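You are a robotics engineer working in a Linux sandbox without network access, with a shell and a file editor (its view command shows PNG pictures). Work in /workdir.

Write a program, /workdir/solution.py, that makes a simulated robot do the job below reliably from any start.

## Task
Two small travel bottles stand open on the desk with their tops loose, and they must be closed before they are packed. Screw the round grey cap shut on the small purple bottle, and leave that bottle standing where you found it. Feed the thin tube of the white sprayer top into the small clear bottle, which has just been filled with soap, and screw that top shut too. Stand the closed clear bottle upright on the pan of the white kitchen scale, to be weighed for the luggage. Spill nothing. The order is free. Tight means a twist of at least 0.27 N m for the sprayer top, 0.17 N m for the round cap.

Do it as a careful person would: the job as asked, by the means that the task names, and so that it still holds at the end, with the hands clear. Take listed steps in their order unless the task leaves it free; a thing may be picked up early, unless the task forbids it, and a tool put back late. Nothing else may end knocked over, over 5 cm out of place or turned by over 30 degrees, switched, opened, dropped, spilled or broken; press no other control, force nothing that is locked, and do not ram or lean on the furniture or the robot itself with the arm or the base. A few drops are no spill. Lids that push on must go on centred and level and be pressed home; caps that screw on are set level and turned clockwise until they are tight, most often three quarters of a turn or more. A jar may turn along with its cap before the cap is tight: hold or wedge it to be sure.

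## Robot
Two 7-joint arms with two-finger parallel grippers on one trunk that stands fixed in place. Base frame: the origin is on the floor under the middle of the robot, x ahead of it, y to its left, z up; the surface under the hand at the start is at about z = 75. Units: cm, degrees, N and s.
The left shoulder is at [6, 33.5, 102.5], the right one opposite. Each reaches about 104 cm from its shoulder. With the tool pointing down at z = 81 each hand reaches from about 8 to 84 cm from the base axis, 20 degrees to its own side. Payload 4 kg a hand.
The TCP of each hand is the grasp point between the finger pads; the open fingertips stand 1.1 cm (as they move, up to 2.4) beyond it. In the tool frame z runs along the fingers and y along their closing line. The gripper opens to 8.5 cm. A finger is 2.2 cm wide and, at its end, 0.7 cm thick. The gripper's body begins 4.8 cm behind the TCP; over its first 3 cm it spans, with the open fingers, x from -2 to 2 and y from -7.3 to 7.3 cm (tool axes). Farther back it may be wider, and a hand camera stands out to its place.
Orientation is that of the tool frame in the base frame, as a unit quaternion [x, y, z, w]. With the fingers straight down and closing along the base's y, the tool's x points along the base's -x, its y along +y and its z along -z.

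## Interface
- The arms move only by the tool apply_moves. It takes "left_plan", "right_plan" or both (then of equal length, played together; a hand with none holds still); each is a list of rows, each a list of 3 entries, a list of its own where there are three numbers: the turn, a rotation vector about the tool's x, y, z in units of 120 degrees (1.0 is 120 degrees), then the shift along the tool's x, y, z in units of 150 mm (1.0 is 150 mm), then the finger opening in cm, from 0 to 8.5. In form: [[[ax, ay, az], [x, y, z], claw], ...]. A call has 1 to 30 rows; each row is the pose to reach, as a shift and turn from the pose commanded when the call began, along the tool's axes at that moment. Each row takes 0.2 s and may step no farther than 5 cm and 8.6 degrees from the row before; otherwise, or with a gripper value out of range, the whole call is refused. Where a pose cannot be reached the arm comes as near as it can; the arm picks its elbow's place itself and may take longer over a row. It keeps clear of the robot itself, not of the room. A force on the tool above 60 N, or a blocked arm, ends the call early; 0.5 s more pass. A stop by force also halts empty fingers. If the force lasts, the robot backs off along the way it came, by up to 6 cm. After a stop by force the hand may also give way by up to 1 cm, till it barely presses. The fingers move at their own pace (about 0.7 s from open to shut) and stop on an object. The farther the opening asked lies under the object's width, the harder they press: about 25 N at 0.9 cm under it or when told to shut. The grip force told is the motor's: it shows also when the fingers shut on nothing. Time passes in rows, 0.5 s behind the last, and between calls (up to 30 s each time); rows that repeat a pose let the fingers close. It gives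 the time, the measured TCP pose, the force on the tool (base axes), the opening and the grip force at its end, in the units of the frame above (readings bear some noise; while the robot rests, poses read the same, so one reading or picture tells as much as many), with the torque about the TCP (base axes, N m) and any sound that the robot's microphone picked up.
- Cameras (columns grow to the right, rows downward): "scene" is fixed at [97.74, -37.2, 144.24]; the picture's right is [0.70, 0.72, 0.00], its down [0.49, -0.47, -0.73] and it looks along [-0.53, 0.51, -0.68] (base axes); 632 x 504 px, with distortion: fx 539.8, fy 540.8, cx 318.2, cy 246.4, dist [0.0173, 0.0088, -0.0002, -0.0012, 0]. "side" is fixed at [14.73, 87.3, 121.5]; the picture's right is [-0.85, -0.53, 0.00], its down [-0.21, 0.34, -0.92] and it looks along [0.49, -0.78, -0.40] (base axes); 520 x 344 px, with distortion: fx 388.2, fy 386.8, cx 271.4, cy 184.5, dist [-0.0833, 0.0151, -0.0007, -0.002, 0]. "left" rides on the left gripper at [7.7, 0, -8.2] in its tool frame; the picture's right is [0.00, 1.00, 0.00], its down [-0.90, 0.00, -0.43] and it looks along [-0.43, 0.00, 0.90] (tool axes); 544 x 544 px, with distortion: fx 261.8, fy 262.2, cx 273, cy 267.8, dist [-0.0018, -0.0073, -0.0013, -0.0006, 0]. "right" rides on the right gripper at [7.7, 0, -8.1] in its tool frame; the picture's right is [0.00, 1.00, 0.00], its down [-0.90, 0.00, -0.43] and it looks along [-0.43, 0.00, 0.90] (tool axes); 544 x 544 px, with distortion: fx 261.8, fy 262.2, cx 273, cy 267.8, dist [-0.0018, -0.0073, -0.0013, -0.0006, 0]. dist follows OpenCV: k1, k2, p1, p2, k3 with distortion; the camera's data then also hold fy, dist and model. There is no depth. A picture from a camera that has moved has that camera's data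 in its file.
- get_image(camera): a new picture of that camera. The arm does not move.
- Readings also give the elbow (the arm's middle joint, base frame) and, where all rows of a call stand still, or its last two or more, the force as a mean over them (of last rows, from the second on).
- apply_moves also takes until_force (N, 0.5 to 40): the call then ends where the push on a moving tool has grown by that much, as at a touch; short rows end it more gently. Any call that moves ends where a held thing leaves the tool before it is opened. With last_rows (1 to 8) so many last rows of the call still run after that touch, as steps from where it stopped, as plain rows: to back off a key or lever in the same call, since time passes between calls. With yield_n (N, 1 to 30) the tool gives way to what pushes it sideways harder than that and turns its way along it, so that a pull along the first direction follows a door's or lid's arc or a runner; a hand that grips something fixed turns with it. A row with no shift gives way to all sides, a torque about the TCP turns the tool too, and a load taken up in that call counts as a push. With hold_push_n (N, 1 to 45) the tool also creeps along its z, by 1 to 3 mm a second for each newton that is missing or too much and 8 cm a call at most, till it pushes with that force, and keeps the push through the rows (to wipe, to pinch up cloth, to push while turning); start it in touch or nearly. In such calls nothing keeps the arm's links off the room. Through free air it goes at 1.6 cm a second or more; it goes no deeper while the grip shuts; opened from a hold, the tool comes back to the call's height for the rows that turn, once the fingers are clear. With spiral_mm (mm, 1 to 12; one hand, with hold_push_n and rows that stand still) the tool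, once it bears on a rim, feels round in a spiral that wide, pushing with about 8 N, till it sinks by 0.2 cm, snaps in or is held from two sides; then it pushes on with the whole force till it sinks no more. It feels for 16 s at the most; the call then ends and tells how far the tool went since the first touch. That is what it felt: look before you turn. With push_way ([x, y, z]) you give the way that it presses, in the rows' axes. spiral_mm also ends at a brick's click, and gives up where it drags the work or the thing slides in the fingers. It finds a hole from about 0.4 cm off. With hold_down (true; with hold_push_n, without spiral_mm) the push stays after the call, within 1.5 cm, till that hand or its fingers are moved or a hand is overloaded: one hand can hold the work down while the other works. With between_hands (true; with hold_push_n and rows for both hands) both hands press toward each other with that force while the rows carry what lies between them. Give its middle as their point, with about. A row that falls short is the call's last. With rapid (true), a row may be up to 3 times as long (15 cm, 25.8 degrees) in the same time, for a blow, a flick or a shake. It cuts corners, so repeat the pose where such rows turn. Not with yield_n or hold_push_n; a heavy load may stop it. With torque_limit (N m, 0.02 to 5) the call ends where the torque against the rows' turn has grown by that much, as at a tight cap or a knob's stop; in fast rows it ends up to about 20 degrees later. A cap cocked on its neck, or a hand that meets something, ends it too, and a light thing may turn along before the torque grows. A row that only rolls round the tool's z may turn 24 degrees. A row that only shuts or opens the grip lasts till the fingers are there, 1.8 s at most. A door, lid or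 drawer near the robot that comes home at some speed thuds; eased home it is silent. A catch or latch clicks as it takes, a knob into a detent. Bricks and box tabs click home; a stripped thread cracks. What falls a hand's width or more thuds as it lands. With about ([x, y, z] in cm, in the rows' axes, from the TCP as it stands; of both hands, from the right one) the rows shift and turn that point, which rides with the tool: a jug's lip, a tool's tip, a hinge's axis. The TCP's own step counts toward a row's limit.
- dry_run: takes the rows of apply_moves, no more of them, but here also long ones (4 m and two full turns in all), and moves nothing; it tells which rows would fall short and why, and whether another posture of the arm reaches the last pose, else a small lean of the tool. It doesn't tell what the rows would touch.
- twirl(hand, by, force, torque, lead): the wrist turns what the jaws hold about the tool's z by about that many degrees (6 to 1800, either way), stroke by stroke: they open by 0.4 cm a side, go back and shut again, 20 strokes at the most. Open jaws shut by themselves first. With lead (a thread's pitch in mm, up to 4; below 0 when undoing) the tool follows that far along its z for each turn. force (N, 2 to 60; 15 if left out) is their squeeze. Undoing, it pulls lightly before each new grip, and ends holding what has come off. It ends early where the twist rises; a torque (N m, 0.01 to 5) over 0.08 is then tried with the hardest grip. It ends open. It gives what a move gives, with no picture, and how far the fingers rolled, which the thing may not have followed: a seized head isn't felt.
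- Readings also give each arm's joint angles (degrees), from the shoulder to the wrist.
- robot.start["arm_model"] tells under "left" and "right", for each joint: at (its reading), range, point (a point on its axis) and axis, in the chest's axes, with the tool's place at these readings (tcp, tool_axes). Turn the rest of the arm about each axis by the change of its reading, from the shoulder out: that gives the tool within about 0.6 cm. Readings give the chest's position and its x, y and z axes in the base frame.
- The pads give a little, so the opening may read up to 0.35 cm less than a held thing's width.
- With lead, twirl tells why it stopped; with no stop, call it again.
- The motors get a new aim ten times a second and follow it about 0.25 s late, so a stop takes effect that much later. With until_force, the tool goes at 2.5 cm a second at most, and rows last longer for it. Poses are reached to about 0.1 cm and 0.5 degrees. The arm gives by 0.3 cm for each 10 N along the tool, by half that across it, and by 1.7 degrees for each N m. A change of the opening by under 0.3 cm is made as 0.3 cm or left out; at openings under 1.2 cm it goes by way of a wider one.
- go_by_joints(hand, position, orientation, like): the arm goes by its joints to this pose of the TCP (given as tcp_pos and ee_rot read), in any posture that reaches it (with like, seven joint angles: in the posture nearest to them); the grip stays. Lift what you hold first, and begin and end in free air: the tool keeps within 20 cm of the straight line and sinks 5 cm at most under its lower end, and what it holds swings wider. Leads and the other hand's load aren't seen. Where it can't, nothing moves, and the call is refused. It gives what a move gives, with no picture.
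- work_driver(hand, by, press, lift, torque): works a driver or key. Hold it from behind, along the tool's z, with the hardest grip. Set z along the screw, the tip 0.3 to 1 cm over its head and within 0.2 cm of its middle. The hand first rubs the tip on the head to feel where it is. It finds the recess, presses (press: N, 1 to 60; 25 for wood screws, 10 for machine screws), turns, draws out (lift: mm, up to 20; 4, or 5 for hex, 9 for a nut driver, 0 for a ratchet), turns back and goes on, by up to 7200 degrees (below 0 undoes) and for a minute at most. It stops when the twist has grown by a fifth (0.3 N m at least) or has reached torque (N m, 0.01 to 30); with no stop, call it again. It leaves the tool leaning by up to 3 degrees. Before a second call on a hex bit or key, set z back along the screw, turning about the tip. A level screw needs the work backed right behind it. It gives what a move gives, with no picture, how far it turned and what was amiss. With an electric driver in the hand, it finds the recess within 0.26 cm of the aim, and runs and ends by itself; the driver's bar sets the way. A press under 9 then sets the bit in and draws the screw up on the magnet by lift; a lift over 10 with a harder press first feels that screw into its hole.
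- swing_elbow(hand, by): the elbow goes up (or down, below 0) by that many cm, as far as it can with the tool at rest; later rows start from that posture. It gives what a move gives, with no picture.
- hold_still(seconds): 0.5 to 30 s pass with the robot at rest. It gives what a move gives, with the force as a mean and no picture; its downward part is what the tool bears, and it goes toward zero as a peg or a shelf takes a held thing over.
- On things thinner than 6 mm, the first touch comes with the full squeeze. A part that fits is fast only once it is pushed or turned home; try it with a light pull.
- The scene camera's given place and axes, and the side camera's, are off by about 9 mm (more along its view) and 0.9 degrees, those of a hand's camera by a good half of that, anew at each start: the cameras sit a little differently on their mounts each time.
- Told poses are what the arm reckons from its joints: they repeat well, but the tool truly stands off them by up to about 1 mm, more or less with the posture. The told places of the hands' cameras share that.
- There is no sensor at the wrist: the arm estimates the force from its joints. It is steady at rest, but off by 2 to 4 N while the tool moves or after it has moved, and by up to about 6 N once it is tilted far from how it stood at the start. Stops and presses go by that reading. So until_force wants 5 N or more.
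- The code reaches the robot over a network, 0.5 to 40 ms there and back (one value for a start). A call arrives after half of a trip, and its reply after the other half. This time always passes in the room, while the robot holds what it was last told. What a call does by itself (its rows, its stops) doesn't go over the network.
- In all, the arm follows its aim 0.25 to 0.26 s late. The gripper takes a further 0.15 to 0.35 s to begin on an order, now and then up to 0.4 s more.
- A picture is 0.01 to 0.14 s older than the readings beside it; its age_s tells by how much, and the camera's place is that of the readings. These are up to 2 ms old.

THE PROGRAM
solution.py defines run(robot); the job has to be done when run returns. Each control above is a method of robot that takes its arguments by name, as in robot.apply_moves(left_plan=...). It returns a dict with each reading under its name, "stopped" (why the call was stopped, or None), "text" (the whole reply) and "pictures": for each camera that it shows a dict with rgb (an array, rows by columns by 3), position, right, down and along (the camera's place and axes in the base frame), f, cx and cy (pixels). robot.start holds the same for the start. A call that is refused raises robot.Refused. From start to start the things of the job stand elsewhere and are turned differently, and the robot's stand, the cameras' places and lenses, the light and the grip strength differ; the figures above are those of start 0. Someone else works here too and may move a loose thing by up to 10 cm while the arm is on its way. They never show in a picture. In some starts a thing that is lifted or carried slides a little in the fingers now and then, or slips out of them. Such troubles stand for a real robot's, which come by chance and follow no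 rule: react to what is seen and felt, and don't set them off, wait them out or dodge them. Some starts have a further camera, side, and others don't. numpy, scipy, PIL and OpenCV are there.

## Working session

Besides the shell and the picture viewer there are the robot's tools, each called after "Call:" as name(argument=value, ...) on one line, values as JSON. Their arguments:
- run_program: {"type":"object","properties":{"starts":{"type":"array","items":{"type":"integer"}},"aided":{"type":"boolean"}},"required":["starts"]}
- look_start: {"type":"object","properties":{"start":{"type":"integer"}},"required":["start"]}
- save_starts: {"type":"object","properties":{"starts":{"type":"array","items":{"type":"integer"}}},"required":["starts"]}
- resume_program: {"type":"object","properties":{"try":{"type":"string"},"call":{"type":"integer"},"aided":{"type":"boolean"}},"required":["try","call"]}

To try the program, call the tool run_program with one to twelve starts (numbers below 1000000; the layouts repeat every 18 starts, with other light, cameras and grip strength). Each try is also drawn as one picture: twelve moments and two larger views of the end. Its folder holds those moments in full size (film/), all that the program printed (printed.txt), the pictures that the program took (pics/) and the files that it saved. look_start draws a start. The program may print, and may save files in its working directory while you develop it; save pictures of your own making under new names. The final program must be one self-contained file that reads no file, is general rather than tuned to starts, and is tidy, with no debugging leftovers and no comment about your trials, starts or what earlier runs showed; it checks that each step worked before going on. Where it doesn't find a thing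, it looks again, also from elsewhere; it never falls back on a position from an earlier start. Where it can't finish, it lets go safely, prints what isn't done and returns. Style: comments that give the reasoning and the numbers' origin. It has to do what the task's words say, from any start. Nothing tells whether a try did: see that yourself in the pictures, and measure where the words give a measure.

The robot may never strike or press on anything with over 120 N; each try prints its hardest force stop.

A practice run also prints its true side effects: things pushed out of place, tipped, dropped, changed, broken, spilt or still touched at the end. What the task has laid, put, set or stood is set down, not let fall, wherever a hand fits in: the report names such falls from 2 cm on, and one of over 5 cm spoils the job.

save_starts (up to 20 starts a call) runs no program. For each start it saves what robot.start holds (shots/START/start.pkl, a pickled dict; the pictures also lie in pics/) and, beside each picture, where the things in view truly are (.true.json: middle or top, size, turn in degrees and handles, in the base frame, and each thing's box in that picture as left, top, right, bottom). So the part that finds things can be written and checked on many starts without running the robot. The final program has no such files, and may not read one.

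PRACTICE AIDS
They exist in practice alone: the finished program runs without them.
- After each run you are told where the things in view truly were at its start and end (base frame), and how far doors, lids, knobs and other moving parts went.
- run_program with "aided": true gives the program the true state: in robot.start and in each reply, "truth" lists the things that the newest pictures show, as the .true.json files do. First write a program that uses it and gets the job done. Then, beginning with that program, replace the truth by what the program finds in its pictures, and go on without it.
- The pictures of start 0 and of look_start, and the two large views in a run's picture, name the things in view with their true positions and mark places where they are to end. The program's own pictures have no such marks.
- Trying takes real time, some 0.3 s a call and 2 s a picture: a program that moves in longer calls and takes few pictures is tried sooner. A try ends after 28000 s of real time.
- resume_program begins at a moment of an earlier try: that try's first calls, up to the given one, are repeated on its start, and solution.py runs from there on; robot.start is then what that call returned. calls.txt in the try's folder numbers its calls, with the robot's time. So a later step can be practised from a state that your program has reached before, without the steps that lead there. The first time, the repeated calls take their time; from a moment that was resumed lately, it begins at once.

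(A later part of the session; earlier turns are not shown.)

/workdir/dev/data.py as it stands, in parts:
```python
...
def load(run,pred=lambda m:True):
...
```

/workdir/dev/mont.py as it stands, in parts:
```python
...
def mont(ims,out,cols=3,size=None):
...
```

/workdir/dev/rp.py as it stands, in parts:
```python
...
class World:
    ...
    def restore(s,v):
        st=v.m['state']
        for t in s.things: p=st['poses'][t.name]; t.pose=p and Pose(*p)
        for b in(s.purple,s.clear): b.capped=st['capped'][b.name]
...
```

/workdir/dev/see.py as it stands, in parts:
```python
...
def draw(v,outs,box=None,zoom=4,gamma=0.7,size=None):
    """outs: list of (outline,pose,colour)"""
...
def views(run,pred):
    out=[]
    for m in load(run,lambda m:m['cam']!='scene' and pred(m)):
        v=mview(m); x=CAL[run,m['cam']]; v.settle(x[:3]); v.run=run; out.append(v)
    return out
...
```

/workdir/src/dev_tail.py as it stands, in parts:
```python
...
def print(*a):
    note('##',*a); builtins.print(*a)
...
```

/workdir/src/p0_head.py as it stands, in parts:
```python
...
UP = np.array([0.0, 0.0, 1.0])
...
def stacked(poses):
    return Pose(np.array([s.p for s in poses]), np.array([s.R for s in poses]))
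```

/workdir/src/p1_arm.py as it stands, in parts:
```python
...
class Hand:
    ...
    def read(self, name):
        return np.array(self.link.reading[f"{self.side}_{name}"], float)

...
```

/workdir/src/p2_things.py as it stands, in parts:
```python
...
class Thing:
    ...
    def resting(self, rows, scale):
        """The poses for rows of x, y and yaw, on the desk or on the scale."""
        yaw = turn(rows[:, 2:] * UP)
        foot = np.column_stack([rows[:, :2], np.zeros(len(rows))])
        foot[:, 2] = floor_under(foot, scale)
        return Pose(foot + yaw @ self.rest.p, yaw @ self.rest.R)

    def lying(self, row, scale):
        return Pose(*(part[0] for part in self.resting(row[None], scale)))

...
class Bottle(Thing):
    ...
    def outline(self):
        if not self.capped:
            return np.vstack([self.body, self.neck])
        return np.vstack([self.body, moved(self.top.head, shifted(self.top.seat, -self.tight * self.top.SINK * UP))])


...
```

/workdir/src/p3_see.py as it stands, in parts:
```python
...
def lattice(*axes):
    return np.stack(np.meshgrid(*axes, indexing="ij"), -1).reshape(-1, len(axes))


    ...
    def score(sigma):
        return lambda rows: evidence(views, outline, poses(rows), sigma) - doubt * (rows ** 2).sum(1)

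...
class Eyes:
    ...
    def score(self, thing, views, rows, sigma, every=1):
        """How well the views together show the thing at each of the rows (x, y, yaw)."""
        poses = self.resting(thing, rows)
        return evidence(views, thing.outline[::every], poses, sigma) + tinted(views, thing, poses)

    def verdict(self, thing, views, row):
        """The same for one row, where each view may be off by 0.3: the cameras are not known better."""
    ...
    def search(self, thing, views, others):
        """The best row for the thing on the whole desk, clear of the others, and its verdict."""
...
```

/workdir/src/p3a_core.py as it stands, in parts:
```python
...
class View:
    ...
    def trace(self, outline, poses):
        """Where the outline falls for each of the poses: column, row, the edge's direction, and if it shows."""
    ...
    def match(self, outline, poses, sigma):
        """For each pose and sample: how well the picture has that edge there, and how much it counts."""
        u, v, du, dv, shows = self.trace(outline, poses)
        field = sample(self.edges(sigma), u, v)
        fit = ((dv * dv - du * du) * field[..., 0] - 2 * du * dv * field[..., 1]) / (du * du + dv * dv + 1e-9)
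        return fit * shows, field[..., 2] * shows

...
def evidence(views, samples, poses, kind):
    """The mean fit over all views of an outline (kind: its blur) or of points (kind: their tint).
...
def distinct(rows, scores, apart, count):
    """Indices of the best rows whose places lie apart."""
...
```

```bash
cd /workdir; for s in 39 43; do echo == $s; grep -E "^(##|confirm|search clear|floor|carried|stood|check_top)" runs/025_start$s/log.txt | tail -32 | cut -c1-130; done; grep -E "^(##|confirm round|search round)" runs/025_start48/log.txt
```

```text
== 39
stood 0.65 
carried 0.58 [ 0.11 -0.    0.07] [-0.01 -0.    1.  ]
floor 0.0360080708177577
confirm clear bottle 0.79 [0.09 0.09 0.  ] 
confirm clear bottle 0.63 [-0.01 -0.19  0.  ] 
confirm clear bottle 0.62 [0.   0.02 0.  ] 
confirm clear bottle 0.78 [-0.05 -0.04  0.  ] 
stood 0.47 
confirm sprayer top 0.84 [-0.12 -0.01 -0.05] 
confirm sprayer top 0.96 [-0.   -0.07  0.01] 
confirm sprayer top 0.83 [-0.04  0.01  0.11] 
check_top 0.55 [ 0.02 -0.04  0.03] 0.8
check_top 0.55 [ 0.02 -0.03 -0.35] 0.7
confirm clear bottle 0.61 [-0.07  0.01  0.  ] 
confirm clear bottle 0.55 [-0.14 -0.02  0.  ] 
confirm clear bottle 0.33 [ 0.03 -0.02  0.  ] 
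## Trouble in standing the clear bottle on the scale: the clear bottle is not where it was
search clear bottle [ 55.97 -16.07   0.  ] [0.86 0.86 0.45] 
confirm clear bottle 0.59 [0.   0.01 0.  ] 
confirm clear bottle 0.54 [-0.02 -0.    0.  ] 
confirm clear bottle 0.32 [-0.07 -0.04  0.  ] 
## Trouble in standing the clear bottle on the scale: the clear bottle is not where it was
search clear bottle [ 55.92 -16.03   0.  ] [0.87 0.87 0.45] 
confirm clear bottle 0.60 [0.1 0.  0. ] 
confirm clear bottle 0.57 [-0.1  -0.06  0.  ] 
confirm clear bottle 0.29 [-0.01 -0.    0.  ] 
stood 0.28 
carried 0.32 [ 0.15 -0.    0.04] [-0.02 -0.    1.  ]
floor 0.0799922600103713
confirm clear bottle 0.61 [0.08 0.02 0.  ] 
confirm kitchen scale 1.30 [ 0.1  -0.06  0.75] 
confirm clear bottle 0.75 [-0.11  0.06  0.  ] 
== 43
confirm sprayer top 0.98 [ 0.02  0.03 -0.8 ] 
check_top 0.65 [ 0.   -0.04  0.04] 0.0
check_top 0.70 [ 0.   -0.01 -0.41] 0.1
confirm clear bottle 0.52 [-0.14  0.11  0.  ] 
confirm clear bottle 0.55 [-0.07 -0.08  0.  ] 
confirm clear bottle 0.37 [0.01 0.   0.  ] 
## Trouble in standing the clear bottle on the scale: the clear bottle is not where it was
search clear bottle [5.587e+01 3.000e-02 0.000e+00] [0.66 0.49 0.49] 
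confirm clear bottle 0.53 [0.16 0.   0.  ] 
confirm clear bottle 0.52 [-0.05 -0.03  0.  ] 
confirm clear bottle 0.32 [-0.07 -0.02  0.  ] 
## Trouble in standing the clear bottle on the scale: the clear bottle is not where it was
search clear bottle [ 80.36 -36.58   0.  ] [0.65 0.51 0.51] 
search clear bottle [ 98.4  -14.61   0.  ] [0.67 0.52 0.52] 
confirm clear bottle 0.50 [0.66 0.34 0.  ] 
confirm clear bottle 0.40 [-0.17  0.15  0.  ] 
## Trouble in standing the clear bottle on the scale: the clear bottle is not where it was
search clear bottle [ 80.33 -36.55   0.  ] [0.65 0.52 0.51] 
search clear bottle [ 81.38 -39.55   0.  ] [0.67 0.52 0.51] 
confirm clear bottle 0.42 [1.29 0.06 0.  ] 
## Trouble in standing the clear bottle on the scale: the clear bottle is not where it was
search clear bottle [ 80.34 -36.49   0.  ] [0.65 0.51 0.51] 
search clear bottle [ 5.59e+01 -2.00e-02  0.00e+00] [0.66 0.51 0.49] 
confirm clear bottle 0.59 [-0.02  0.19  0.  ] 
confirm clear bottle 0.63 [-0.07 -0.18  0.  ] 
confirm clear bottle 0.27 [0. 0. 0.] 
stood 0.33 
carried 0.35 [-0.13  0.    0.07] [-0.   -0.01  1.  ]
floor -0.13022872734040902
confirm clear bottle 0.57 [-0.47 -0.28  0.  ] 
confirm kitchen scale 1.21 [-0.19  0.21 -0.14] 
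confirm clear bottle 0.65 [0.45 0.25 0.  ] 
search round cap [46.64 -6.98  0.  ] [1.26 1.22 1.22] 
confirm round cap 0.60 [0.14 0.92 0.  ] 
## Trouble in closing the purple bottle where it was found: the round cap is not where it was
search round cap [46.81 -6.96  0.  ] [1.25 1.25 1.24] 
confirm round cap 0.69 [0.14 0.02 0.  ] 
confirm round cap 0.85 [0.01 0.03 0.  ] 
confirm round cap 1.11 [-0.01  0.01  0.  ] 
```

```bash
cd /workdir; cat dev/data.py; sed -n '/def mview/,/^CAL=/p' dev/see.py; cat dev/mont.py; cat dev/k7.py; grep -h "^confirm clear" runs/025*/log.txt runs/023*/log.txt | awk '{print $4}' | tr '\n' ' '
```

```text
import pickle,glob,os,cv2,numpy as np
def load(run,pred=lambda m:True):
    M=pickle.load(open(f'/workdir/runs/{run}/meta.pkl','rb'))
    P=[p for p in sorted(glob.glob(f'/workdir/runs/{run}/pics/*.png'),key=lambda p:int(os.path.basename(p).split('_')[0])) if not os.path.basename(p).startswith('000_')]
    assert len(P)==len(M),(run,len(P),len(M))
    out=[]
    for i,(m,p) in enumerate(zip(M,P)):
        if m is None: continue
        m['i']=i; m['file']=p
        if pred(m):
            m['pic']['rgb']=cv2.imread(p)[:,:,::-1].copy(); out.append(m)
    return out
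RUNS=['014_start0']+['015_start%d'%s for s in (2,3,4,5,9,11,12,14,15,16)]
NEW=['018_start18','018_start32']+['019_start%d'%s for s in range(19,31)]
def mview(m):
    r=m['read']; h=m['cam']
    v=View(m['pic'],Pose(np.array(r[h+'_tcp_pos']),Rotation.from_quat(r[h+'_ee_rot']).as_matrix()),r[h+'_opening']); v.m=m
    return v
def draw(v,outs,box=None,zoom=4,gamma=0.7,size=None):
    """outs: list of (outline,pose,colour)"""
    tr=[(v.trace(o,stacked([p])),c) for o,p,c in outs]
    if box is None:
        u=np.concatenate([t[0][0][t[4][0]] for t,_ in tr]); w=np.concatenate([t[1][0][t[4][0]] for t,_ in tr])
        if not len(u): u=w=np.array([272.])
        c=np.array([(u.min()+u.max())/2,(w.min()+w.max())/2]); h=max(np.ptp(u),np.ptp(w))/2*1.15+8
        box=(c[0]-h,c[1]-h,2*h,2*h)
    if size: zoom=size/box[2]
    A=np.array([[zoom,0,-box[0]*zoom],[0,zoom,-box[1]*zoom]])
    im=(255*(v.rgb[:,:,::-1]/255.)**gamma).astype(np.uint8)
    im=cv2.warpAffine(im,A,(int(round(box[2]*zoom)),int(round(box[3]*zoom))),flags=cv2.INTER_CUBIC)
    for (u,w,du,dv,s),c in tr:
        for x,y,a,b in zip(u[0][s[0]],w[0][s[0]],du[0][s[0]],dv[0][s[0]]):
            p=A@[x,y,1]; d=unit([a,b])*2
            if np.abs(p).max()<1e4: cv2.line(im,tuple(((p-d)*16).astype(int)),tuple(((p+d)*16).astype(int)),c,1,cv2.LINE_AA,4)
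    return im
CAL=pickle.load(open('/workdir/dev/cal.pkl','rb')) if os.path.exists('/workdir/dev/cal.pkl') else {}
import sys,cv2,numpy as np
def mont(ims,out,cols=3,size=None):
    ims=[cv2.imread(i) if isinstance(i,str) else i for i in ims]
    H=max(i.shape[0] for i in ims); W=max(i.shape[1] for i in ims)
    rows=(len(ims)+cols-1)//cols
    M=np.zeros((H*rows,W*cols,3),np.uint8)
    for k,i in enumerate(ims):
        r,c=divmod(k,cols); M[r*H:r*H+i.shape[0],c*W:c*W+i.shape[1]]=i
    if size: M=cv2.resize(M,None,fx=size,fy=size,interpolation=cv2.INTER_CUBIC if size>1 else cv2.INTER_AREA)
    cv2.imwrite(out,M)
if __name__=='__main__':
    mont(sys.argv[3:],sys.argv[1],int(sys.argv[2]))
exec(open('/workdir/dev/rp.py').read())
def show(run,pred,what,n=99):
    w=World(run,pred); out=[]
    for v in w.views[:n]:
        w.restore(v); w.clear.tight=w.purple.tight=True; t=getattr(w,what); print(run,v.i,v.tag,v.m['cam'])
        out.append(draw(v,[(t.outline,t.pose,(0,0,255))],size=300,gamma=1))
    return out
ims=[]
ims+=show('025_start35',lambda m:m['tag'].startswith('check_top'),'purple',1)
ims+=show('025_start48',lambda m:m['tag'].startswith('grasp pick'),'cap',1)
for s in (35,39,43): ims+=show('025_start%d'%s,lambda m:m['tag'].startswith(('carry ','check_weigh')) and m['state']['capped']['clear bottle'],'clear',2)
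mont(ims,'/tmp/a.png',4)
0.79 0.79 0.74 0.75 0.70 0.62 0.65 0.63 0.54 0.52 0.55 0.38 0.56 0.50 0.42 0.56 0.51 0.38 0.56 0.52 0.33 0.57 0.48 0.38 0.60 0.50 0.40 0.90 0.87 0.81 0.81 0.60 0.68 0.78 0.63 0.73 0.89 0.85 0.77 0.89 0.60 0.74 0.76 0.68 0.76 0.87 0.92 0.77 0.79 0.63 0.62 0.78 0.61 0.55 0.33 0.59 0.54 0.32 0.60 0.57 0.29 0.61 0.75 0.73 0.79 0.63 0.66 0.56 0.54 0.60 0.49 0.65 0.86 0.73 0.72 0.63 0.58 0.57 0.70 0.52 0.55 0.37 0.53 0.52 0.32 0.50 0.40 0.42 0.59 0.63 0.27 0.57 0.65 0.80 0.79 0.79 0.70 0.59 0.58 0.57 0.58 0.66 0.85 0.71 0.80 0.84 0.72 0.70 0.69 0.61 0.53 0.89 0.89 0.84 0.87 0.72 0.74 0.80 0.72 0.80 0.98 0.85 0.82 0.82 0.68 0.73 0.81 0.71 0.51 0.88 0.91 0.80 0.90 0.68 0.68 0.71 0.77 0.80 0.92 0.78 0.74 0.54 0.47 0.56 0.67 0.53 0.71 0.85 0.79 0.71 0.79 0.65 0.57 0.70 0.76 0.64 0.74 0.59 0.71 0.83 0.69 0.73 0.82 0.72 0.71 0.71 0.76 0.84 0.81 0.64 0.46 0.91 0.86 0.86 0.87 0.59 0.60 0.64 0.73 0.77 0.68 0.57 0.79 0.90 0.88 0.87 0.87 0.69 0.74 0.77 0.71 0.82 0.77 0.71 0.74 0.77 0.63 0.65 0.69 0.68 0.62 0.72 0.60 0.79 0.81 0.80 0.69 0.83 0.58 0.62 0.67 0.57 0.66 
```

```bash
cd /workdir; cat > dev/k8.py <<'E'
exec(open('/workdir/dev/rp.py').read())
ims=[]
for s in (39,43,35):
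    run='025_start%d'%s
    w=World(run,lambda m:m['tag'].startswith(('grasp hold','carry ','check_weigh','look check','sight_stood')) and m['state']['capped']['clear bottle'])
    for v in w.views[:4]:
        w.restore(v); w.clear.tight=True; t=w.clear; print(run,v.i,v.tag,v.m['cam'])
        u,vv,_,_,sh=v.trace(t.outline,stacked([t.pose])); u=u[0];vv=vv[0]
        c=np.array([(u.min()+u.max())/2,(vv.min()+vv.max())/2]); h=max(np.ptp(u),np.ptp(vv))/2*1.15+8
        box=(c[0]-h,c[1]-h,2*h,2*h)
        ims.append(draw(v,[(t.outline,t.pose,(0,0,255))],box=box,size=380,gamma=1.3))
mont(ims,'/tmp/a.png',4)
E
python dev/k8.py
```

```text
025_start39 41 grasp hold left
025_start39 42 grasp hold left
025_start39 43 grasp hold left
025_start39 56 grasp hold left
025_start43 41 grasp hold left
025_start43 42 grasp hold left
025_start43 43 grasp hold left
025_start43 56 grasp hold left
025_start35 118 grasp hold left
025_start35 119 grasp hold left
025_start35 120 grasp hold left
025_start35 121 sight_stood hold left
```

View /tmp/a.png

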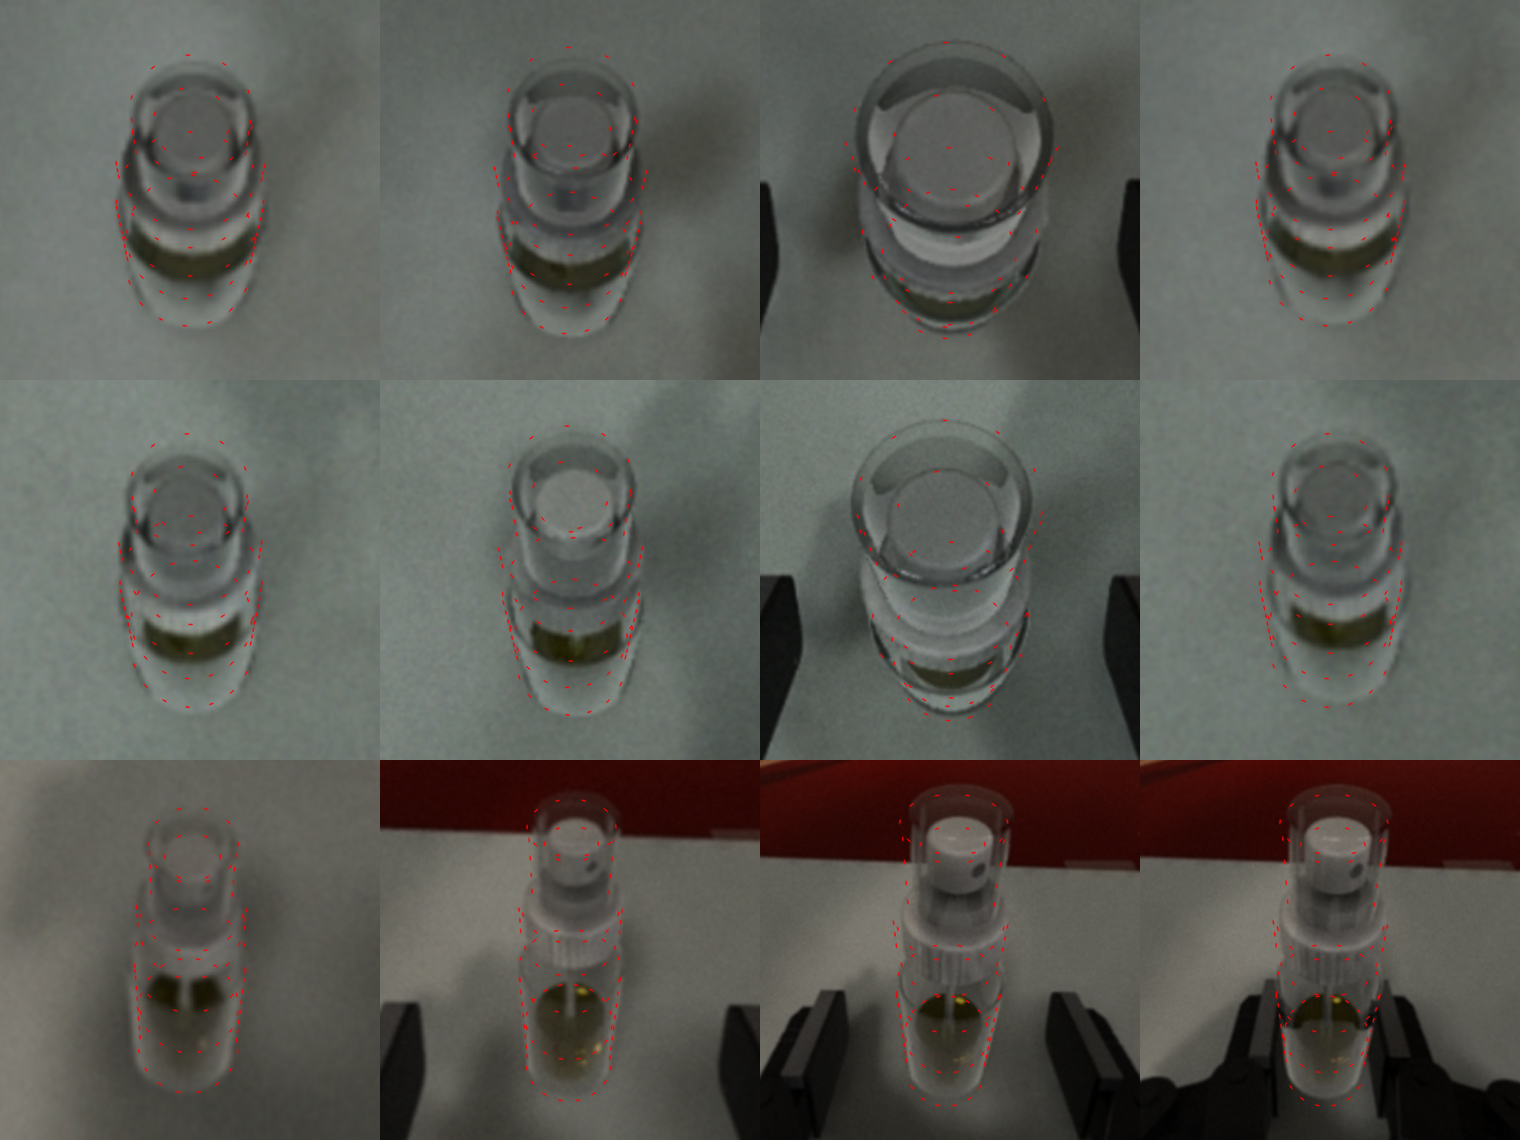

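```bash
cd /workdir; grep -H "WATCH" runs/*/log.txt | sed 's/runs\///; s/\/log.txt: *WATCH//' | grep -v "in None" | cut -c1-150 | tail -30; echo; cat runs/0[12]*/printed.txt | grep -i "trouble\|Not done\|While" | sed 's/[0-9.]\+/N/g' | cut -c1-160 | sort | uniq -c | sort -rn | head -40
```

```text
014_start0 travel spray bottle in right [0.86 0.04 0.35] -> [-12.35 -11.86 -13.85] tilt 0 yaw -140.0
014_start0 travel spray bottle in right [-12.35 -11.86 -13.85] -> [-0.73 -0.12  1.86] tilt 0 yaw -140.0
014_start0 clear sprayer hood in right [  4.98  -0.12 -11.13] -> [  9.98  16.63 -14.56] tilt 114 yaw -42.0
014_start0 clear sprayer hood in right [  9.98  16.63 -14.56] -> [ 5.69  4.69 -8.77] tilt 101 yaw -10.0
014_start0 clear sprayer hood in right [ 5.69  4.69 -8.77] -> [-24.78   7.4   -0.82] tilt 48 yaw 117.0
014_start0 clear sprayer hood in right [-24.78   7.4   -0.82] -> [-13.08   6.92   2.05] tilt 1 yaw 102.0
014_start0 clear sprayer hood in right [-13.08   6.92   2.05] -> [ 0.9  -0.05  2.79] tilt 1 yaw 102.0
014_start0 clear sprayer hood in right [ 0.9  -0.05  2.79] -> [-0.85 -0.15  1.24] tilt 1 yaw 102.0
014_start0 clear sprayer hood in right [-0.85 -0.15  1.24] -> [ 1.16 -0.01  2.84] tilt 1 yaw 102.0
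014_start0 clear sprayer hood in right [ 1.16 -0.01  2.84] -> [-0.04 -0.12  2.09] tilt 1 yaw 102.0
014_start0 clear sprayer hood in right [-0.04 -0.12  2.09] -> [-1.46  0.05  0.8 ] tilt 1 yaw 102.0
014_start0 clear sprayer hood in right [-1.46  0.05  0.8 ] -> [-0.85 -0.16  1.19] tilt 1 yaw 102.0
014_start0 clear sprayer hood in right [-0.85 -0.16  1.19] -> [-1.75 -0.04  0.76] tilt 0 yaw 101.0
014_start0 travel spray bottle in left [ 0.7  -0.09  0.8 ] -> [ 3.36 -0.03 -0.28] tilt 0 yaw -143.0
014_start0 travel spray bottle in left [ 3.36 -0.03 -0.28] -> [-14.93 -19.9  -37.66] tilt 0 yaw -99.0
014_start0 travel spray bottle in left [-14.93 -19.9  -37.66] -> [ 1.08 -6.47  1.5 ] tilt 1 yaw -93.0
014_start0 travel spray bottle in left [ 1.08 -6.47  1.5 ] -> [-0.28  0.13  1.18] tilt 0 yaw -93.0
014_start2 round cap in left [ -0.17   0.06 -10.84] -> [ -8.64 -11.15   1.83] tilt 0 yaw -50.0
014_start2 round cap in left [ -8.64 -11.15   1.83] -> [-0.08 -0.06  5.81] tilt 0 yaw -50.0
014_start2 round cap in left [-0.08 -0.06  5.81] -> [ 0.15 -0.18  3.76] tilt 0 yaw -50.0
014_start2 round cap in left [ 0.15 -0.18  3.76] -> [-0.12  0.05  3.4 ] tilt 0 yaw -50.0
014_start2 cooling lotion bottle in right [0.62 0.   0.77] -> [ 0.79 -0.11  0.95] tilt 0 yaw -133.0
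014_start2 travel spray bottle in right [0.75 0.06 0.3 ] -> [-15.95   2.17 -18.33] tilt 0 yaw -171.0
014_start2 travel spray bottle in right [-15.95   2.17 -18.33] -> [-0.91 -0.02  1.78] tilt 0 yaw -171.0
015_start12 travel spray bottle in left [0.75 0.04 0.74] -> [0.68 0.04 0.35] tilt 3 yaw -116.0
015_start3 travel spray bottle in left [0.84 0.01 0.75] -> [0.58 0.01 0.06] tilt 1 yaw 136.0
015_start4 cooling lotion bottle in left [0.64 0.05 0.73] -> [0.39 0.06 0.33] tilt 4 yaw 62.0
015_start9 travel spray bottle in left [0.7  0.08 0.62] -> [0.52 0.03 0.28] tilt 2 yaw 73.0
018_start18 cooling lotion bottle in right [ 0.71 -0.01  0.71] -> [0.52 0.01 0.27] tilt 1 yaw -47.0
023_start42 travel spray bottle in left [0.75 0.08 0.6 ] -> [ 0.49 -0.01  0.29] tilt 1 yaw 148.0

     12 Trouble in standing the clear bottle on the scale: no free way for the right arm
     12 Trouble in closing the clear bottle: no free way for the right arm
      9 Trouble in standing the clear bottle on the scale: the clear bottle is not where it was
      4 Trouble in closing the clear bottle: the right hand fell short of its goal
      3 Trouble in standing the clear bottle on the scale: the fingers did not shut on the clear bottle
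      3 Trouble in closing the purple bottle where it was found: no free way for the right arm
      2 Trouble in closing the clear bottle: the sprayer top does not get tight
      2 Not done: the clear bottle is not on the scale: the bottle is not closed
      2 Not done: standing the clear bottle on the scale (no free way for the right arm)
      2 Not done: closing the clear bottle (no free way for the right arm)
      1 Trouble in closing the purple bottle where it was found: the round cap is not where it was
      1 Trouble in closing the purple bottle where it was found: the round cap is not on its bottle
      1 Trouble in closing the purple bottle where it was found: no way to the top of the purple bottle
      1 Trouble in closing the purple bottle where it was found: no two hands get at the purple bottle and its top
      1 Trouble in closing the clear bottle: no room to close the clear bottle
      1 Not done: the purple bottle is not closed
      1 Not done: the clear bottle is not closed: no hand can move the clear bottle
      1 Not done: the clear bottle is not closed
      1 Not done: standing the clear bottle on the scale (the fingers did not shut on the clear bottle)
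      1 Not done: closing the purple bottle where it was found (no two hands get at the purple bottle and its top)
```

```bash
cd /workdir; grep -H "WATCH" runs/*/log.txt | sed 's/runs\///; s/\/log.txt: *WATCH//' | grep "in None" | python3 -c "
import sys,re,numpy as np
for l in sys.stdin:
    a,b=[np.array(x.split(),float) for x in re.findall(r'\[(.*?)\]',l)[:2]]
    d=np.linalg.norm((a-b)[:2])
    if d>1 and abs(a[2]-b[2])<0.8 and a[2]<84: print(l.strip()[:140])
"; ls runs/025_start35; head -c 1500 runs/025_start35/calls.txt
```

```text
015_start11 travel spray bottle in None [80.6 18.8 78.9] -> [ 56.1 -11.9  78.9] tilt 0 yaw 91.0
015_start12 travel spray bottle in None [76.6  5.4 78.9] -> [48.   0.  78.9] tilt 0 yaw -100.0
015_start14 travel spray bottle in None [ 74.6 -29.   78.9] -> [56.  -7.9 78.9] tilt 0 yaw -153.0
015_start14 travel spray bottle in None [56.  -7.9 78.9] -> [52.  -4.1 78.9] tilt 0 yaw -154.0
015_start14 travel spray bottle in None [52.  -4.  78.9] -> [52.1 -8.  78.9] tilt 0 yaw -154.0
015_start14 clear sprayer hood in None [ 67.8 -17.6  76.1] -> [ 77.9 -17.9  76.1] tilt 96 yaw 61.0
015_start15 travel spray bottle in None [ 86.6 -11.3  78.9] -> [60.1 -4.  78.9] tilt 0 yaw -172.0
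015_start16 travel spray bottle in None [70.1  7.5 78.9] -> [56.1 -0.1 78.9] tilt 0 yaw -62.0
015_start2 travel spray bottle in None [ 76.7 -12.1  78.9] -> [52.1 -4.1 78.9] tilt 0 yaw -147.0
015_start3 travel spray bottle in None [81.2  1.4 78.9] -> [ 56.1 -16.   78.9] tilt 0 yaw 166.0
015_start4 round cap in None [ 36.8 -27.4  82.9] -> [ 37.1 -26.4  83. ] tilt 4 yaw -175.0
015_start5 travel spray bottle in None [ 77.5 -29.3  78.9] -> [ 56.1 -15.9  78.9] tilt 0 yaw 114.0
015_start9 travel spray bottle in None [90.4  1.7 78.9] -> [52.   0.  78.9] tilt 0 yaw 91.0
018_start32 clear sprayer hood in None [ 68.  -19.   76.1] -> [67.1 -6.5 76.1] tilt 97 yaw 35.0
023_start47 clear sprayer hood in None [71.5 -2.1 76.1] -> [ 66.2 -11.9  76.1] tilt 97 yaw -81.0
calls.txt
film
film.png
log.txt
meta.pkl
pics
printed.txt
solution.py
1 3.3 s go_by_joints
2 6.5 s go_by_joints
3 12.2 s go_by_joints
4 17.8 s go_by_joints
5 17.8 s get_image
6 19.9 s go_by_joints
7 21.8 s go_by_joints
8 21.8 s get_image
9 24.1 s go_by_joints
10 24.1 s get_image
11 26.4 s go_by_joints
12 26.5 s get_image
13 27.9 s go_by_joints
14 27.9 s get_image
15 30.0 s go_by_joints
16 30.0 s get_image
17 33.5 s go_by_joints
18 36.5 s go_by_joints
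19 39.1 s go_by_joints
20 41.7 s go_by_joints
21 41.8 s get_image
22 43.8 s go_by_joints
23 45.7 s go_by_joints
24 45.8 s get_image
25 48.0 s go_by_joints
26 48.1 s get_image
27 50.6 s go_by_joints
28 50.6 s get_image
29 52.0 s go_by_joints
30 52.0 s get_image
31 54.1 s go_by_joints
32 54.1 s get_image
33 79.5 s apply_moves
34 81.9 s go_by_joints
35 83.8 s go_by_joints
36 85.1 s go_by_joints
37 87.2 s go_by_joints
38 88.6 s go_by_joints
39 90.2 s go_by_joints
40 94.0 s go_by_joints
41 97.6 s go_by_joints
42 101.3 s go_by_joints
43 103.9 s go_by_joints
44 106.5 s go_by_joints
45 106.6 s get_image
46 108.6 s go_by_joints
47 110.5 s go_by_joints
48 110.6 s get_image
49 112.8 s go_by_joints
50 112.8 s get_image
51 116.0 s go_by_joints
52 116.0 s get_image
53 118.1 s go_by_joints
54 118.2 s get_image
55 120.2 s go_by_joints
56 120.3 s get_image
57 121.6 s apply_moves
58 124.6 s go_by_joints
59 127.7 s go_by_joints
60 130.3 s go_by_joints
61 132.9 s go_by_joints
62 132.9 s get_image
63 135.0 s go_by_joints
64 136.9 s go_by_joints
65 136.9 s get_image
66 139.2 s go_by_joints
67 139.2 s get_image
68 141.6 
```

```bash
cd /workdir; grep -n -B14 -A3 "77.9 -17.9" runs/015_start14/log.txt | cut -c1-150; grep -c relay runs/015_start14/solution.py; echo; grep -E "^(##|confirm|search clear|floor|carried|stood|check_top)" runs/025_start35/log.txt | tail -42 | head -24 | cut -c1-130; grep " tw " runs/025_start36/log.txt | cut -c1-220
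```

```text
156-186 t281 ap l n3 p[51.1 -8.  78.4] q[ 71  64   4 104 -74 -61  11] o6.64/0 F[ 2 -1  0]  
157-188 t282 ap l n1 p[51.2 -8.  78.5] q[ 70  64   4 104 -74 -61  11] o6.64/0 F[ 2 -1 -1]  
158-189 t284 ap l n1 p[51.2 -8.  78.5] q[ 70  64   4 104 -74 -61  11] o2.84/27 F[ 2 -1 -1]  
159-190 t285 ap r n1 p[ 44. -47.  97.] q[-27   7   0 119 -15  37  38] o4.20/0 F[-1  1  0]  
160-191 t288 go r n0 p[ 61.3 -35.8  96.3] q[-7 32  0 79 -9 63  6] o4.20/0 F[-2  0  0]  
161-192 t290 go r n0 p[ 68.3 -17.7  90.7] q[ 13  57   1  40  -3  87 -26] o4.20/0 F[0 0 0]  
162-194 t292 ap r n5 p[ 68.5 -17.8  82.2] q[ 13  61   1  47  -3  76 -26] o4.20/0 F[ 0  2 -1]  
163-196 t293 ap r n3 p[ 68.3 -17.6  77.7] q[ 13  64   1  50  -3  71 -25] o4.20/0 F[-1  0  2]  
164-198 t294 ap r n1 p[ 68.2 -17.6  77.8] q[ 13  64   1  50  -3  71 -25] o1.92/28 F[ 0 -1  1]  
165-199 t296 ap r n6 p[ 68.3 -17.7  90.7] q[ 13  57   1  40  -3  88 -26] o1.92/29 F[ 0  2 -1]  
166-## Setback: no way to feed the tube in
167-200 t297 ap r n1 p[ 68.3 -17.7  90.7] q[ 13  57   1  40  -3  88 -26] o6.59/0 F[0 2 0]  heard: thud
168-201 t299 ap l n1 p[51.2 -8.  78.5] q[ 70  64   4 104 -74 -61  11] o6.64/0 F[ 2  0 -1]  
169-202 t300 ap l n5 p[46.3 -7.9 90.2] q[ 75  47   2 112 -83 -62  23] o6.64/0 F[ 3  0 -3]  
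170:   WATCH clear sprayer hood in None [ 67.8 -17.6  76.1] -> [ 77.9 -17.9  76.1] tilt 96 yaw 61.0
171-204 t304 ap l n1 p[46.4 -8.  90.2] q[ 75  47   2 111 -84 -62  24] o6.64/0 F[ 2  0 -2]  
172-205 t306 go r n0 p[ 61.2 -36.   96.4] q[-8 32  0 79 -9 63  6] o6.59/0 F[0 2 0]  
173-206 t308 go r n0 p[ 44.  -46.9  97. ] q[-28   7  -1 118 -15  38  37] o6.59/0 F[-1 -1  0]  
0

confirm clear bottle 0.52 [ 0.   -0.02  0.  ] 
stood 0.28 
check_top 0.60 [-0.   -0.11 -0.47] 0.1
check_top 0.59 [-0.   -0.07 -0.39] 0.9
carried 0.29 [-0.09 -0.   -0.1 ] [0.   0.01 1.  ]
floor 0.1339843496166111
confirm clear bottle 0.55 [0.03 0.07 0.  ] 
confirm kitchen scale 1.03 [-0.02  0.09 -0.95] 
confirm clear bottle 0.38 [ 0.14 -0.42  0.  ] 
## Trouble in standing the clear bottle on the scale: the clear bottle is not where it was
search clear bottle [ 92.36 -11.39   0.  ] [0.52 0.49 0.46] 
search clear bottle [ 81.63 -41.23   0.  ] [0.6  0.58 0.58] 
confirm clear bottle 0.56 [ 1.96 -0.02  0.  ] 
confirm clear bottle 0.50 [1.25 0.02 0.  ] 
confirm clear bottle 0.42 [ 1.98 -0.02  0.  ] 
## Trouble in standing the clear bottle on the scale: the clear bottle is not where it was
search clear bottle [59.99 30.4   0.  ] [0.55 0.46 0.44] 
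search clear bottle [ 81.82 -40.96   0.  ] [0.6 0.6 0.6] 
confirm clear bottle 0.56 [ 1.57 -0.22  0.  ] 
confirm clear bottle 0.51 [1.51 0.04 0.  ] 
confirm clear bottle 0.38 [1.91 0.   0.  ] 
## Trouble in standing the clear bottle on the scale: the fingers did not shut on the clear bottle
search clear bottle [ 92.37 -11.41   0.  ] [0.54 0.48 0.43] 
search clear bottle [ 81.79 -40.9    0.  ] [0.6  0.57 0.53] 
63 t119 tw l n0 p[61.5 26.2 84.9] q[ -3  46 -17  78  12  58  26] o4.56/0 F[1 1 1]  fingers rolled: 80.0 strokes: 2
65 t129 tw l n0 p[61.6 26.2 84.9] q[ -2  45 -14  78   9  58  27] o4.56/0 F[2 0 0]  fingers rolled: 80.0 strokes: 2
67 t138 tw l n0 p[61.6 26.2 84.9] q[ -2  45 -14  78   9  58  28] o4.56/0 F[1 1 0]  fingers rolled: 80.0 strokes: 2
69 t148 tw l n0 p[61.6 26.2 84.8] q[ -2  45 -13  78   9  58  27] o4.59/0 F[1 2 0]  fingers rolled: 80.0 strokes: 2
71 t165 tw l n0 p[61.6 26.1 84.8] q[  8  44   4  78  -6  58 -30] o4.69/0 F[1 0 0] the twist at the wrist rose to the torque asked for fingers rolled: 31.0 strokes: 2 stopped: the twist at the wrist rose to the torque ask
72 t177 tw l n0 p[61.6 26.  84.8] q[  8  44   3  78  -4  58 -24] o4.69/0 F[2 0 0] the twist at the wrist rose to the torque asked for fingers rolled: 2.0 strokes: 2 stopped: the twist at the wrist rose to the torque aske
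143 t297 tw r n0 p[52.  -4.  84.5] q[  46   44   25   83  -20   58 -126] o3.60/0 F[ 0  0 -2]  fingers rolled: 80.0 strokes: 2
145 t306 tw r n0 p[52.  -3.9 84.5] q[  47   44   25   83  -20   57 -126] o3.60/0 F[ 1  0 -2]  fingers rolled: 80.0 strokes: 2
147 t316 tw r n0 p[52.1 -3.9 84.4] q[  46   44   26   83  -21   58 -126] o3.60/0 F[ 0  0 -1]  fingers rolled: 80.0 strokes: 2
149 t326 tw r n0 p[52.  -3.9 84.4] q[  47   44   26   83  -22   57 -126] o3.71/0 F[ 0  1 -2]  fingers rolled: 80.0 strokes: 2
151 t336 tw r n0 p[52.1 -4.  84.4] q[  47   44   26   83  -22   57 -125] o3.71/0 F[ 0 -1 -1]  fingers rolled: 80.0 strokes: 2
153 t345 tw r n0 p[52.1 -3.9 84.3] q[  47   44   27   83  -22   57 -125] o3.71/0 F[ 0  0 -2]  fingers rolled: 80.0 strokes: 2
155 t355 tw r n0 p[52.  -3.9 84.2] q[  48   45   27   83  -22   57 -125] o3.64/0 F[0 1 0]  fingers rolled: 80.0 strokes: 2
157 t370 tw r n0 p[52.  -3.9 84.3] q[ 38  43  10  83  -9  55 -71] o3.71/0 F[ 1 -1 -1] the twist at the wrist rose to the torque asked for fingers rolled: 2.0 strokes: 2 stopped: the twist at the wrist rose to the torque 
158 t382 tw r n0 p[52.  -4.  84.3] q[ 39  43  12  83 -10  55 -74] o3.64/0 F[ 1 -1 -2] the twist at the wrist rose to the torque asked for fingers rolled: 1.0 strokes: 2 stopped: the twist at the wrist rose to the torque 
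159 t394 tw r n0 p[52.  -3.9 84.3] q[ 40  43  13  83 -11  55 -78] o3.64/0 F[ 1  0 -2] the twist at the wrist rose to the torque asked for fingers rolled: 2.0 strokes: 2 stopped: the twist at the wrist rose to the torque 
```

```bash
cd /workdir; ls shots | tr '\n' ' '; cat > dev/m1.py <<'E'
import json,glob,re,numpy as np,os
def layout(s):
    T={}
    for d in glob.glob('/workdir/shots/*'):
        if int(os.path.basename(d))%18==s%18:
            for f in glob.glob(d+'/**/*.true.json',recursive=True):
                J=json.load(open(f)); J=J if isinstance(J,list) else J.get('things',J)
                for t in J: T[t['name']]=t
            break
    return T
if __name__=='__main__':
  import sys
  for f in sorted(sum([glob.glob('/workdir/runs/%s_*/log.txt'%r) for r in sys.argv[1:]],[])):
    s=int(re.search(r'start(\d+)',f)[1]); T=layout(s); seen={}
    for l in open(f):
        m=re.match(r'search (.*?) \[(.*?)\]',l)
        if m and m[1] not in seen: seen[m[1]]=np.array(m[2].split(),float)[:2]
    out=[]
    for n,k in (('kitchen scale','kitchen scale tare button'),('purple bottle','cooling lotion bottle'),('clear bottle','travel spray bottle'),('round cap','round cap'),('sprayer top','clear sprayer hood')):
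        if k in T and n in seen: out.append('%.1f'%np.linalg.norm(seen[n]-np.array(T[k].get('centre') or T[k].get('middle'))[:2]))
        else: out.append('?')
    print(f[14:26],*out)
E
python dev/m1.py 023 025
```

```text
0 1 10 11 12 13 14 15 16 17 2 3 4 5 6 7 8 9 023_start33/ 0.1 0.2 0.1 0.1 1.8
023_start34/ 0.1 0.0 0.1 0.1 1.8
023_start37/ 0.2 0.0 0.1 0.2 1.8
023_start41/ 0.1 0.1 0.4 0.3 1.6
023_start42/ 0.0 0.1 0.1 0.1 1.9
023_start47/ 0.0 0.2 0.1 0.1 1.8
025_start35/ 0.0 0.1 0.1 0.1 1.9
025_start36/ 0.2 0.1 0.1 0.2 1.9
025_start38/ 0.2 0.1 0.2 0.1 1.8
025_start39/ 0.0 0.1 0.0 0.2 1.9
025_start40/ 0.2 0.2 0.1 0.1 2.0
025_start43/ 0.1 0.2 0.1 0.3 1.8
025_start44/ 0.3 0.1 0.3 0.2 2.1
025_start45/ 0.2 0.2 0.4 0.1 1.8
025_start46/ 0.1 0.0 0.1 0.1 1.9
025_start48/ 0.0 0.1 0.1 0.4 1.8
025_start49/ 0.2 0.2 0.2 0.2 1.7
025_start50/ 0.0 0.2 0.1 0.1 35.4
```

```bash
cd /workdir; grep "^search" runs/025_start50/log.txt; echo; for n in "round cap" "sprayer top" "clear bottle" "purple bottle" "kitchen scale"; do echo "$n:"; for f in runs/02[35]*/log.txt; do grep -m1 "^search $n" $f | sed 's/.*\] \[//; s/\].*//' | awk '{printf "%s ",$1}'; done; echo; done
```

```text
search kitchen scale [49.39  4.58  0.7 ] [1.25 0.6  0.59] 
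search purple bottle [ 62.63 -17.98   0.  ] [1.2  1.2  1.19] 
search clear bottle [ 74.62 -28.86   0.  ] [0.94 0.93 0.93] 
search sprayer top [ 42.05 -43.15  -3.75] [0.56 0.55 0.52] 
search round cap [ 52.02 -17.05   0.  ] [1.33 1.32 1.32] 
search kitchen scale [49.41  4.59  0.69] [1.24 0.56 0.56] 
search purple bottle [ 62.58 -17.96   0.  ] [1.21 1.18 1.18] 
search clear bottle [ 74.62 -28.85   0.  ] [0.85 0.85 0.53] 
search sprayer top [ 66.31 -19.48 200.82] [0.68 0.57 0.53] 
search round cap [ 51.77 -17.07   0.  ] [1.36 1.35 1.35] 

round cap:
1.31 1.55 1.32 1.58 1.29 1.34 1.44 1.43 1.42 1.4 1.35 1.44 1.24 1.32 1.42 1.26 1.37 1.33 
sprayer top:
0.91 0.97 0.93 0.94 0.86 0.89 0.92 0.88 0.97 0.87 0.94 0.91 0.86 0.81 0.98 0.92 0.93 0.56 
clear bottle:
0.74 0.87 0.8 0.88 0.85 0.85 0.92 0.87 0.92 0.86 0.9 0.84 0.86 0.93 0.82 0.87 0.89 0.94 
purple bottle:
1.16 1.34 1.29 1.37 1.2 1.27 1.25 1.34 1.23 1.27 1.3 1.31 1.3 1.28 1.25 1.35 1.23 1.2 
kitchen scale:
1.28 1.4 1.3 1.25 1.29 1.23 1.24 1.24 1.39 1.17 1.2 1.25 1.16 1.45 1.36 1.23 1.33 1.25 
```

```bash
cd /workdir; grep -E "^(confirm sprayer|##|top)" runs/025_start50/log.txt; cat > dev/k9.py <<'E'
exec(open('/workdir/dev/rp.py').read())
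w=World('025_start50',lambda m:'survey' in m['tag'])
t=w.sprayer; row=np.array([66.31,-19.48,200.82]); pose=t.lying(row,None); ims=[]
for v in w.views:
    u,vv,_,_,sh=v.trace(t.outline,stacked([pose]))
    if 20<u.mean()<520 and 20<vv.mean()<520:
        print(v.i,'%.2f'%w.eyes.verdict(t,[v],row),end='; ')
        im=draw(v,[(t.outline[:1],pose,(0,0,255))],box=(u.mean()-70,vv.mean()-70,140,140),size=300,gamma=1); cv2.putText(im,str(v.i),(5,20),0,0.6,(0,255,0)); ims.append(im)
print(w.eyes.verdict(t,w.views[:12],row))
mont(ims[:15],'/tmp/a.png',5)
E
python dev/k9.py
```

```text
top 0.74 [ 0.21  0.41 -0.01] [0.01 0.01 1.  ] 
confirm sprayer top 0.56 [-0.03  0.04 -1.55] 
confirm sprayer top 0.60 [ 0.03 -0.05  1.12] 
confirm sprayer top 0.52 [-0.04  0.    0.15] 
confirm sprayer top 0.87 [-0.04  0.16 -1.07] 
confirm sprayer top 0.96 [-0.05 -0.32  0.44] 
confirm sprayer top 1.11 [-0.02 -0.01  0.1 ] 
confirm sprayer top 1.00 [-0.02 -0.01  0.1 ] 
top 0.77 [ 0.04  0.03 -0.1 ] [-0.02 -0.02 -1.  ] 
top 0.76 [-0.06  0.02 -0.02] [ 0. -0. -1.] 
3 0.45; 4 0.63; 7 0.58; 8 0.56; 22 0.73; 23 0.00; 24 0.51; 0.641167916570391
```

View /tmp/a.png

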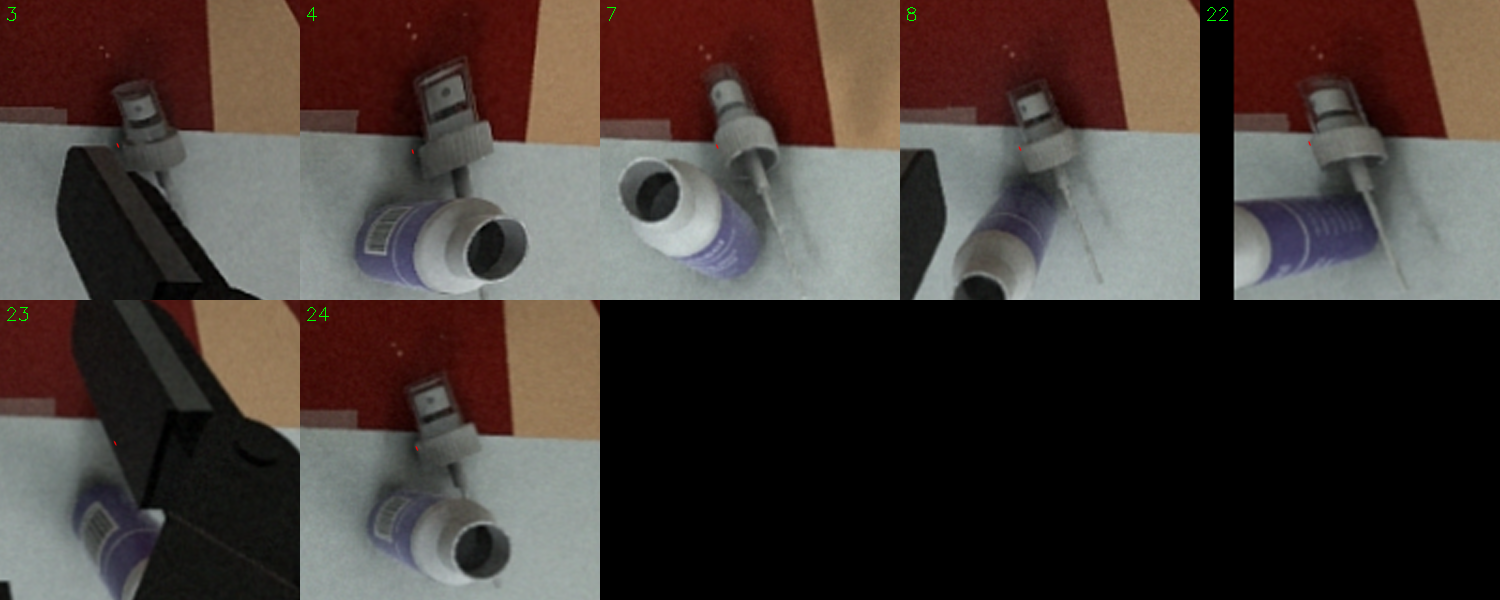

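```bash
cd /workdir; cat > dev/k9.py <<'E'
exec(open('/workdir/dev/rp.py').read())
def note(*a): print(*a)
for run,row in (('025_start50',[66.31,-19.48,200.82]),('018_start32',[66.31,-19.48,200.82])):
    w=World(run,lambda m:'survey' in m['tag'] and m['i']<12)
    t=w.sprayer; row=np.array(row); V=w.views
    pts,tint,_=t.spots[0]
    print('pre',evidence(V,pts,w.eyes.resting(t,row[None]*[1,1,0]),tint),'rough',w.eyes.score(t,V,row[None],3.0,3),w.eyes.score(t,V,np.array([[66.5,-19.5,195]]),3.0,3),w.eyes.score(t,V,np.array([[66.5,-19.5,195]]),2.2,2),w.eyes.verdict(t,V,row))
    places = lattice(np.arange(28.0, 102.0, 0.5), np.arange(-52.0, 62.0, 0.5), [0.0]); places = places[evidence(V, pts, w.eyes.resting(t, places), tint) > 0.25]
    rows = (places[:, None] + np.outer(t.yaws, UP)).reshape(-1, 3)
    rough=np.concatenate([w.eyes.score(t,V,p,3.0,3) for p in np.array_split(rows,24)]); print(len(rows),np.sort(rough)[::-1][[0,100,1000,5000,20000]])
    top=rows[np.argsort(-rough)[:20000]]; s=w.eyes.score(t,V,top,2.2,2); d=distinct(top,s,0.8,40); print(np.c_[top[d],s[d]][[0,1,2,10,39]].round(2))
E
python dev/k9.py
```

```text
pre [0.85748736] rough [0.51091921] [0.47128961] [0.39479862] 0.641167916570391
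402864 [0.54603681 0.4845268  0.40384964 0.32176631 0.24990868]
[[ 69.    18.   270.     0.54]
 [ 69.    19.   270.     0.53]
 [ 40.5    7.5  270.     0.49]
 [ 40.5    6.5  270.     0.46]
 [ 40.5  -15.   255.     0.43]]
pre [0.87463383] rough [0.4047265] [0.42250416] [0.39790772] 0.7231717247711985
384984 [0.54442367 0.4698865  0.39653748 0.32149547 0.2487748 ]
[[ 69.    18.   270.     0.53]
 [ 69.    17.   270.     0.5 ]
 [ 80.    22.5  300.     0.49]
 [ 68.    10.   285.     0.46]
 [ 67.5    7.5   75.     0.42]]
```

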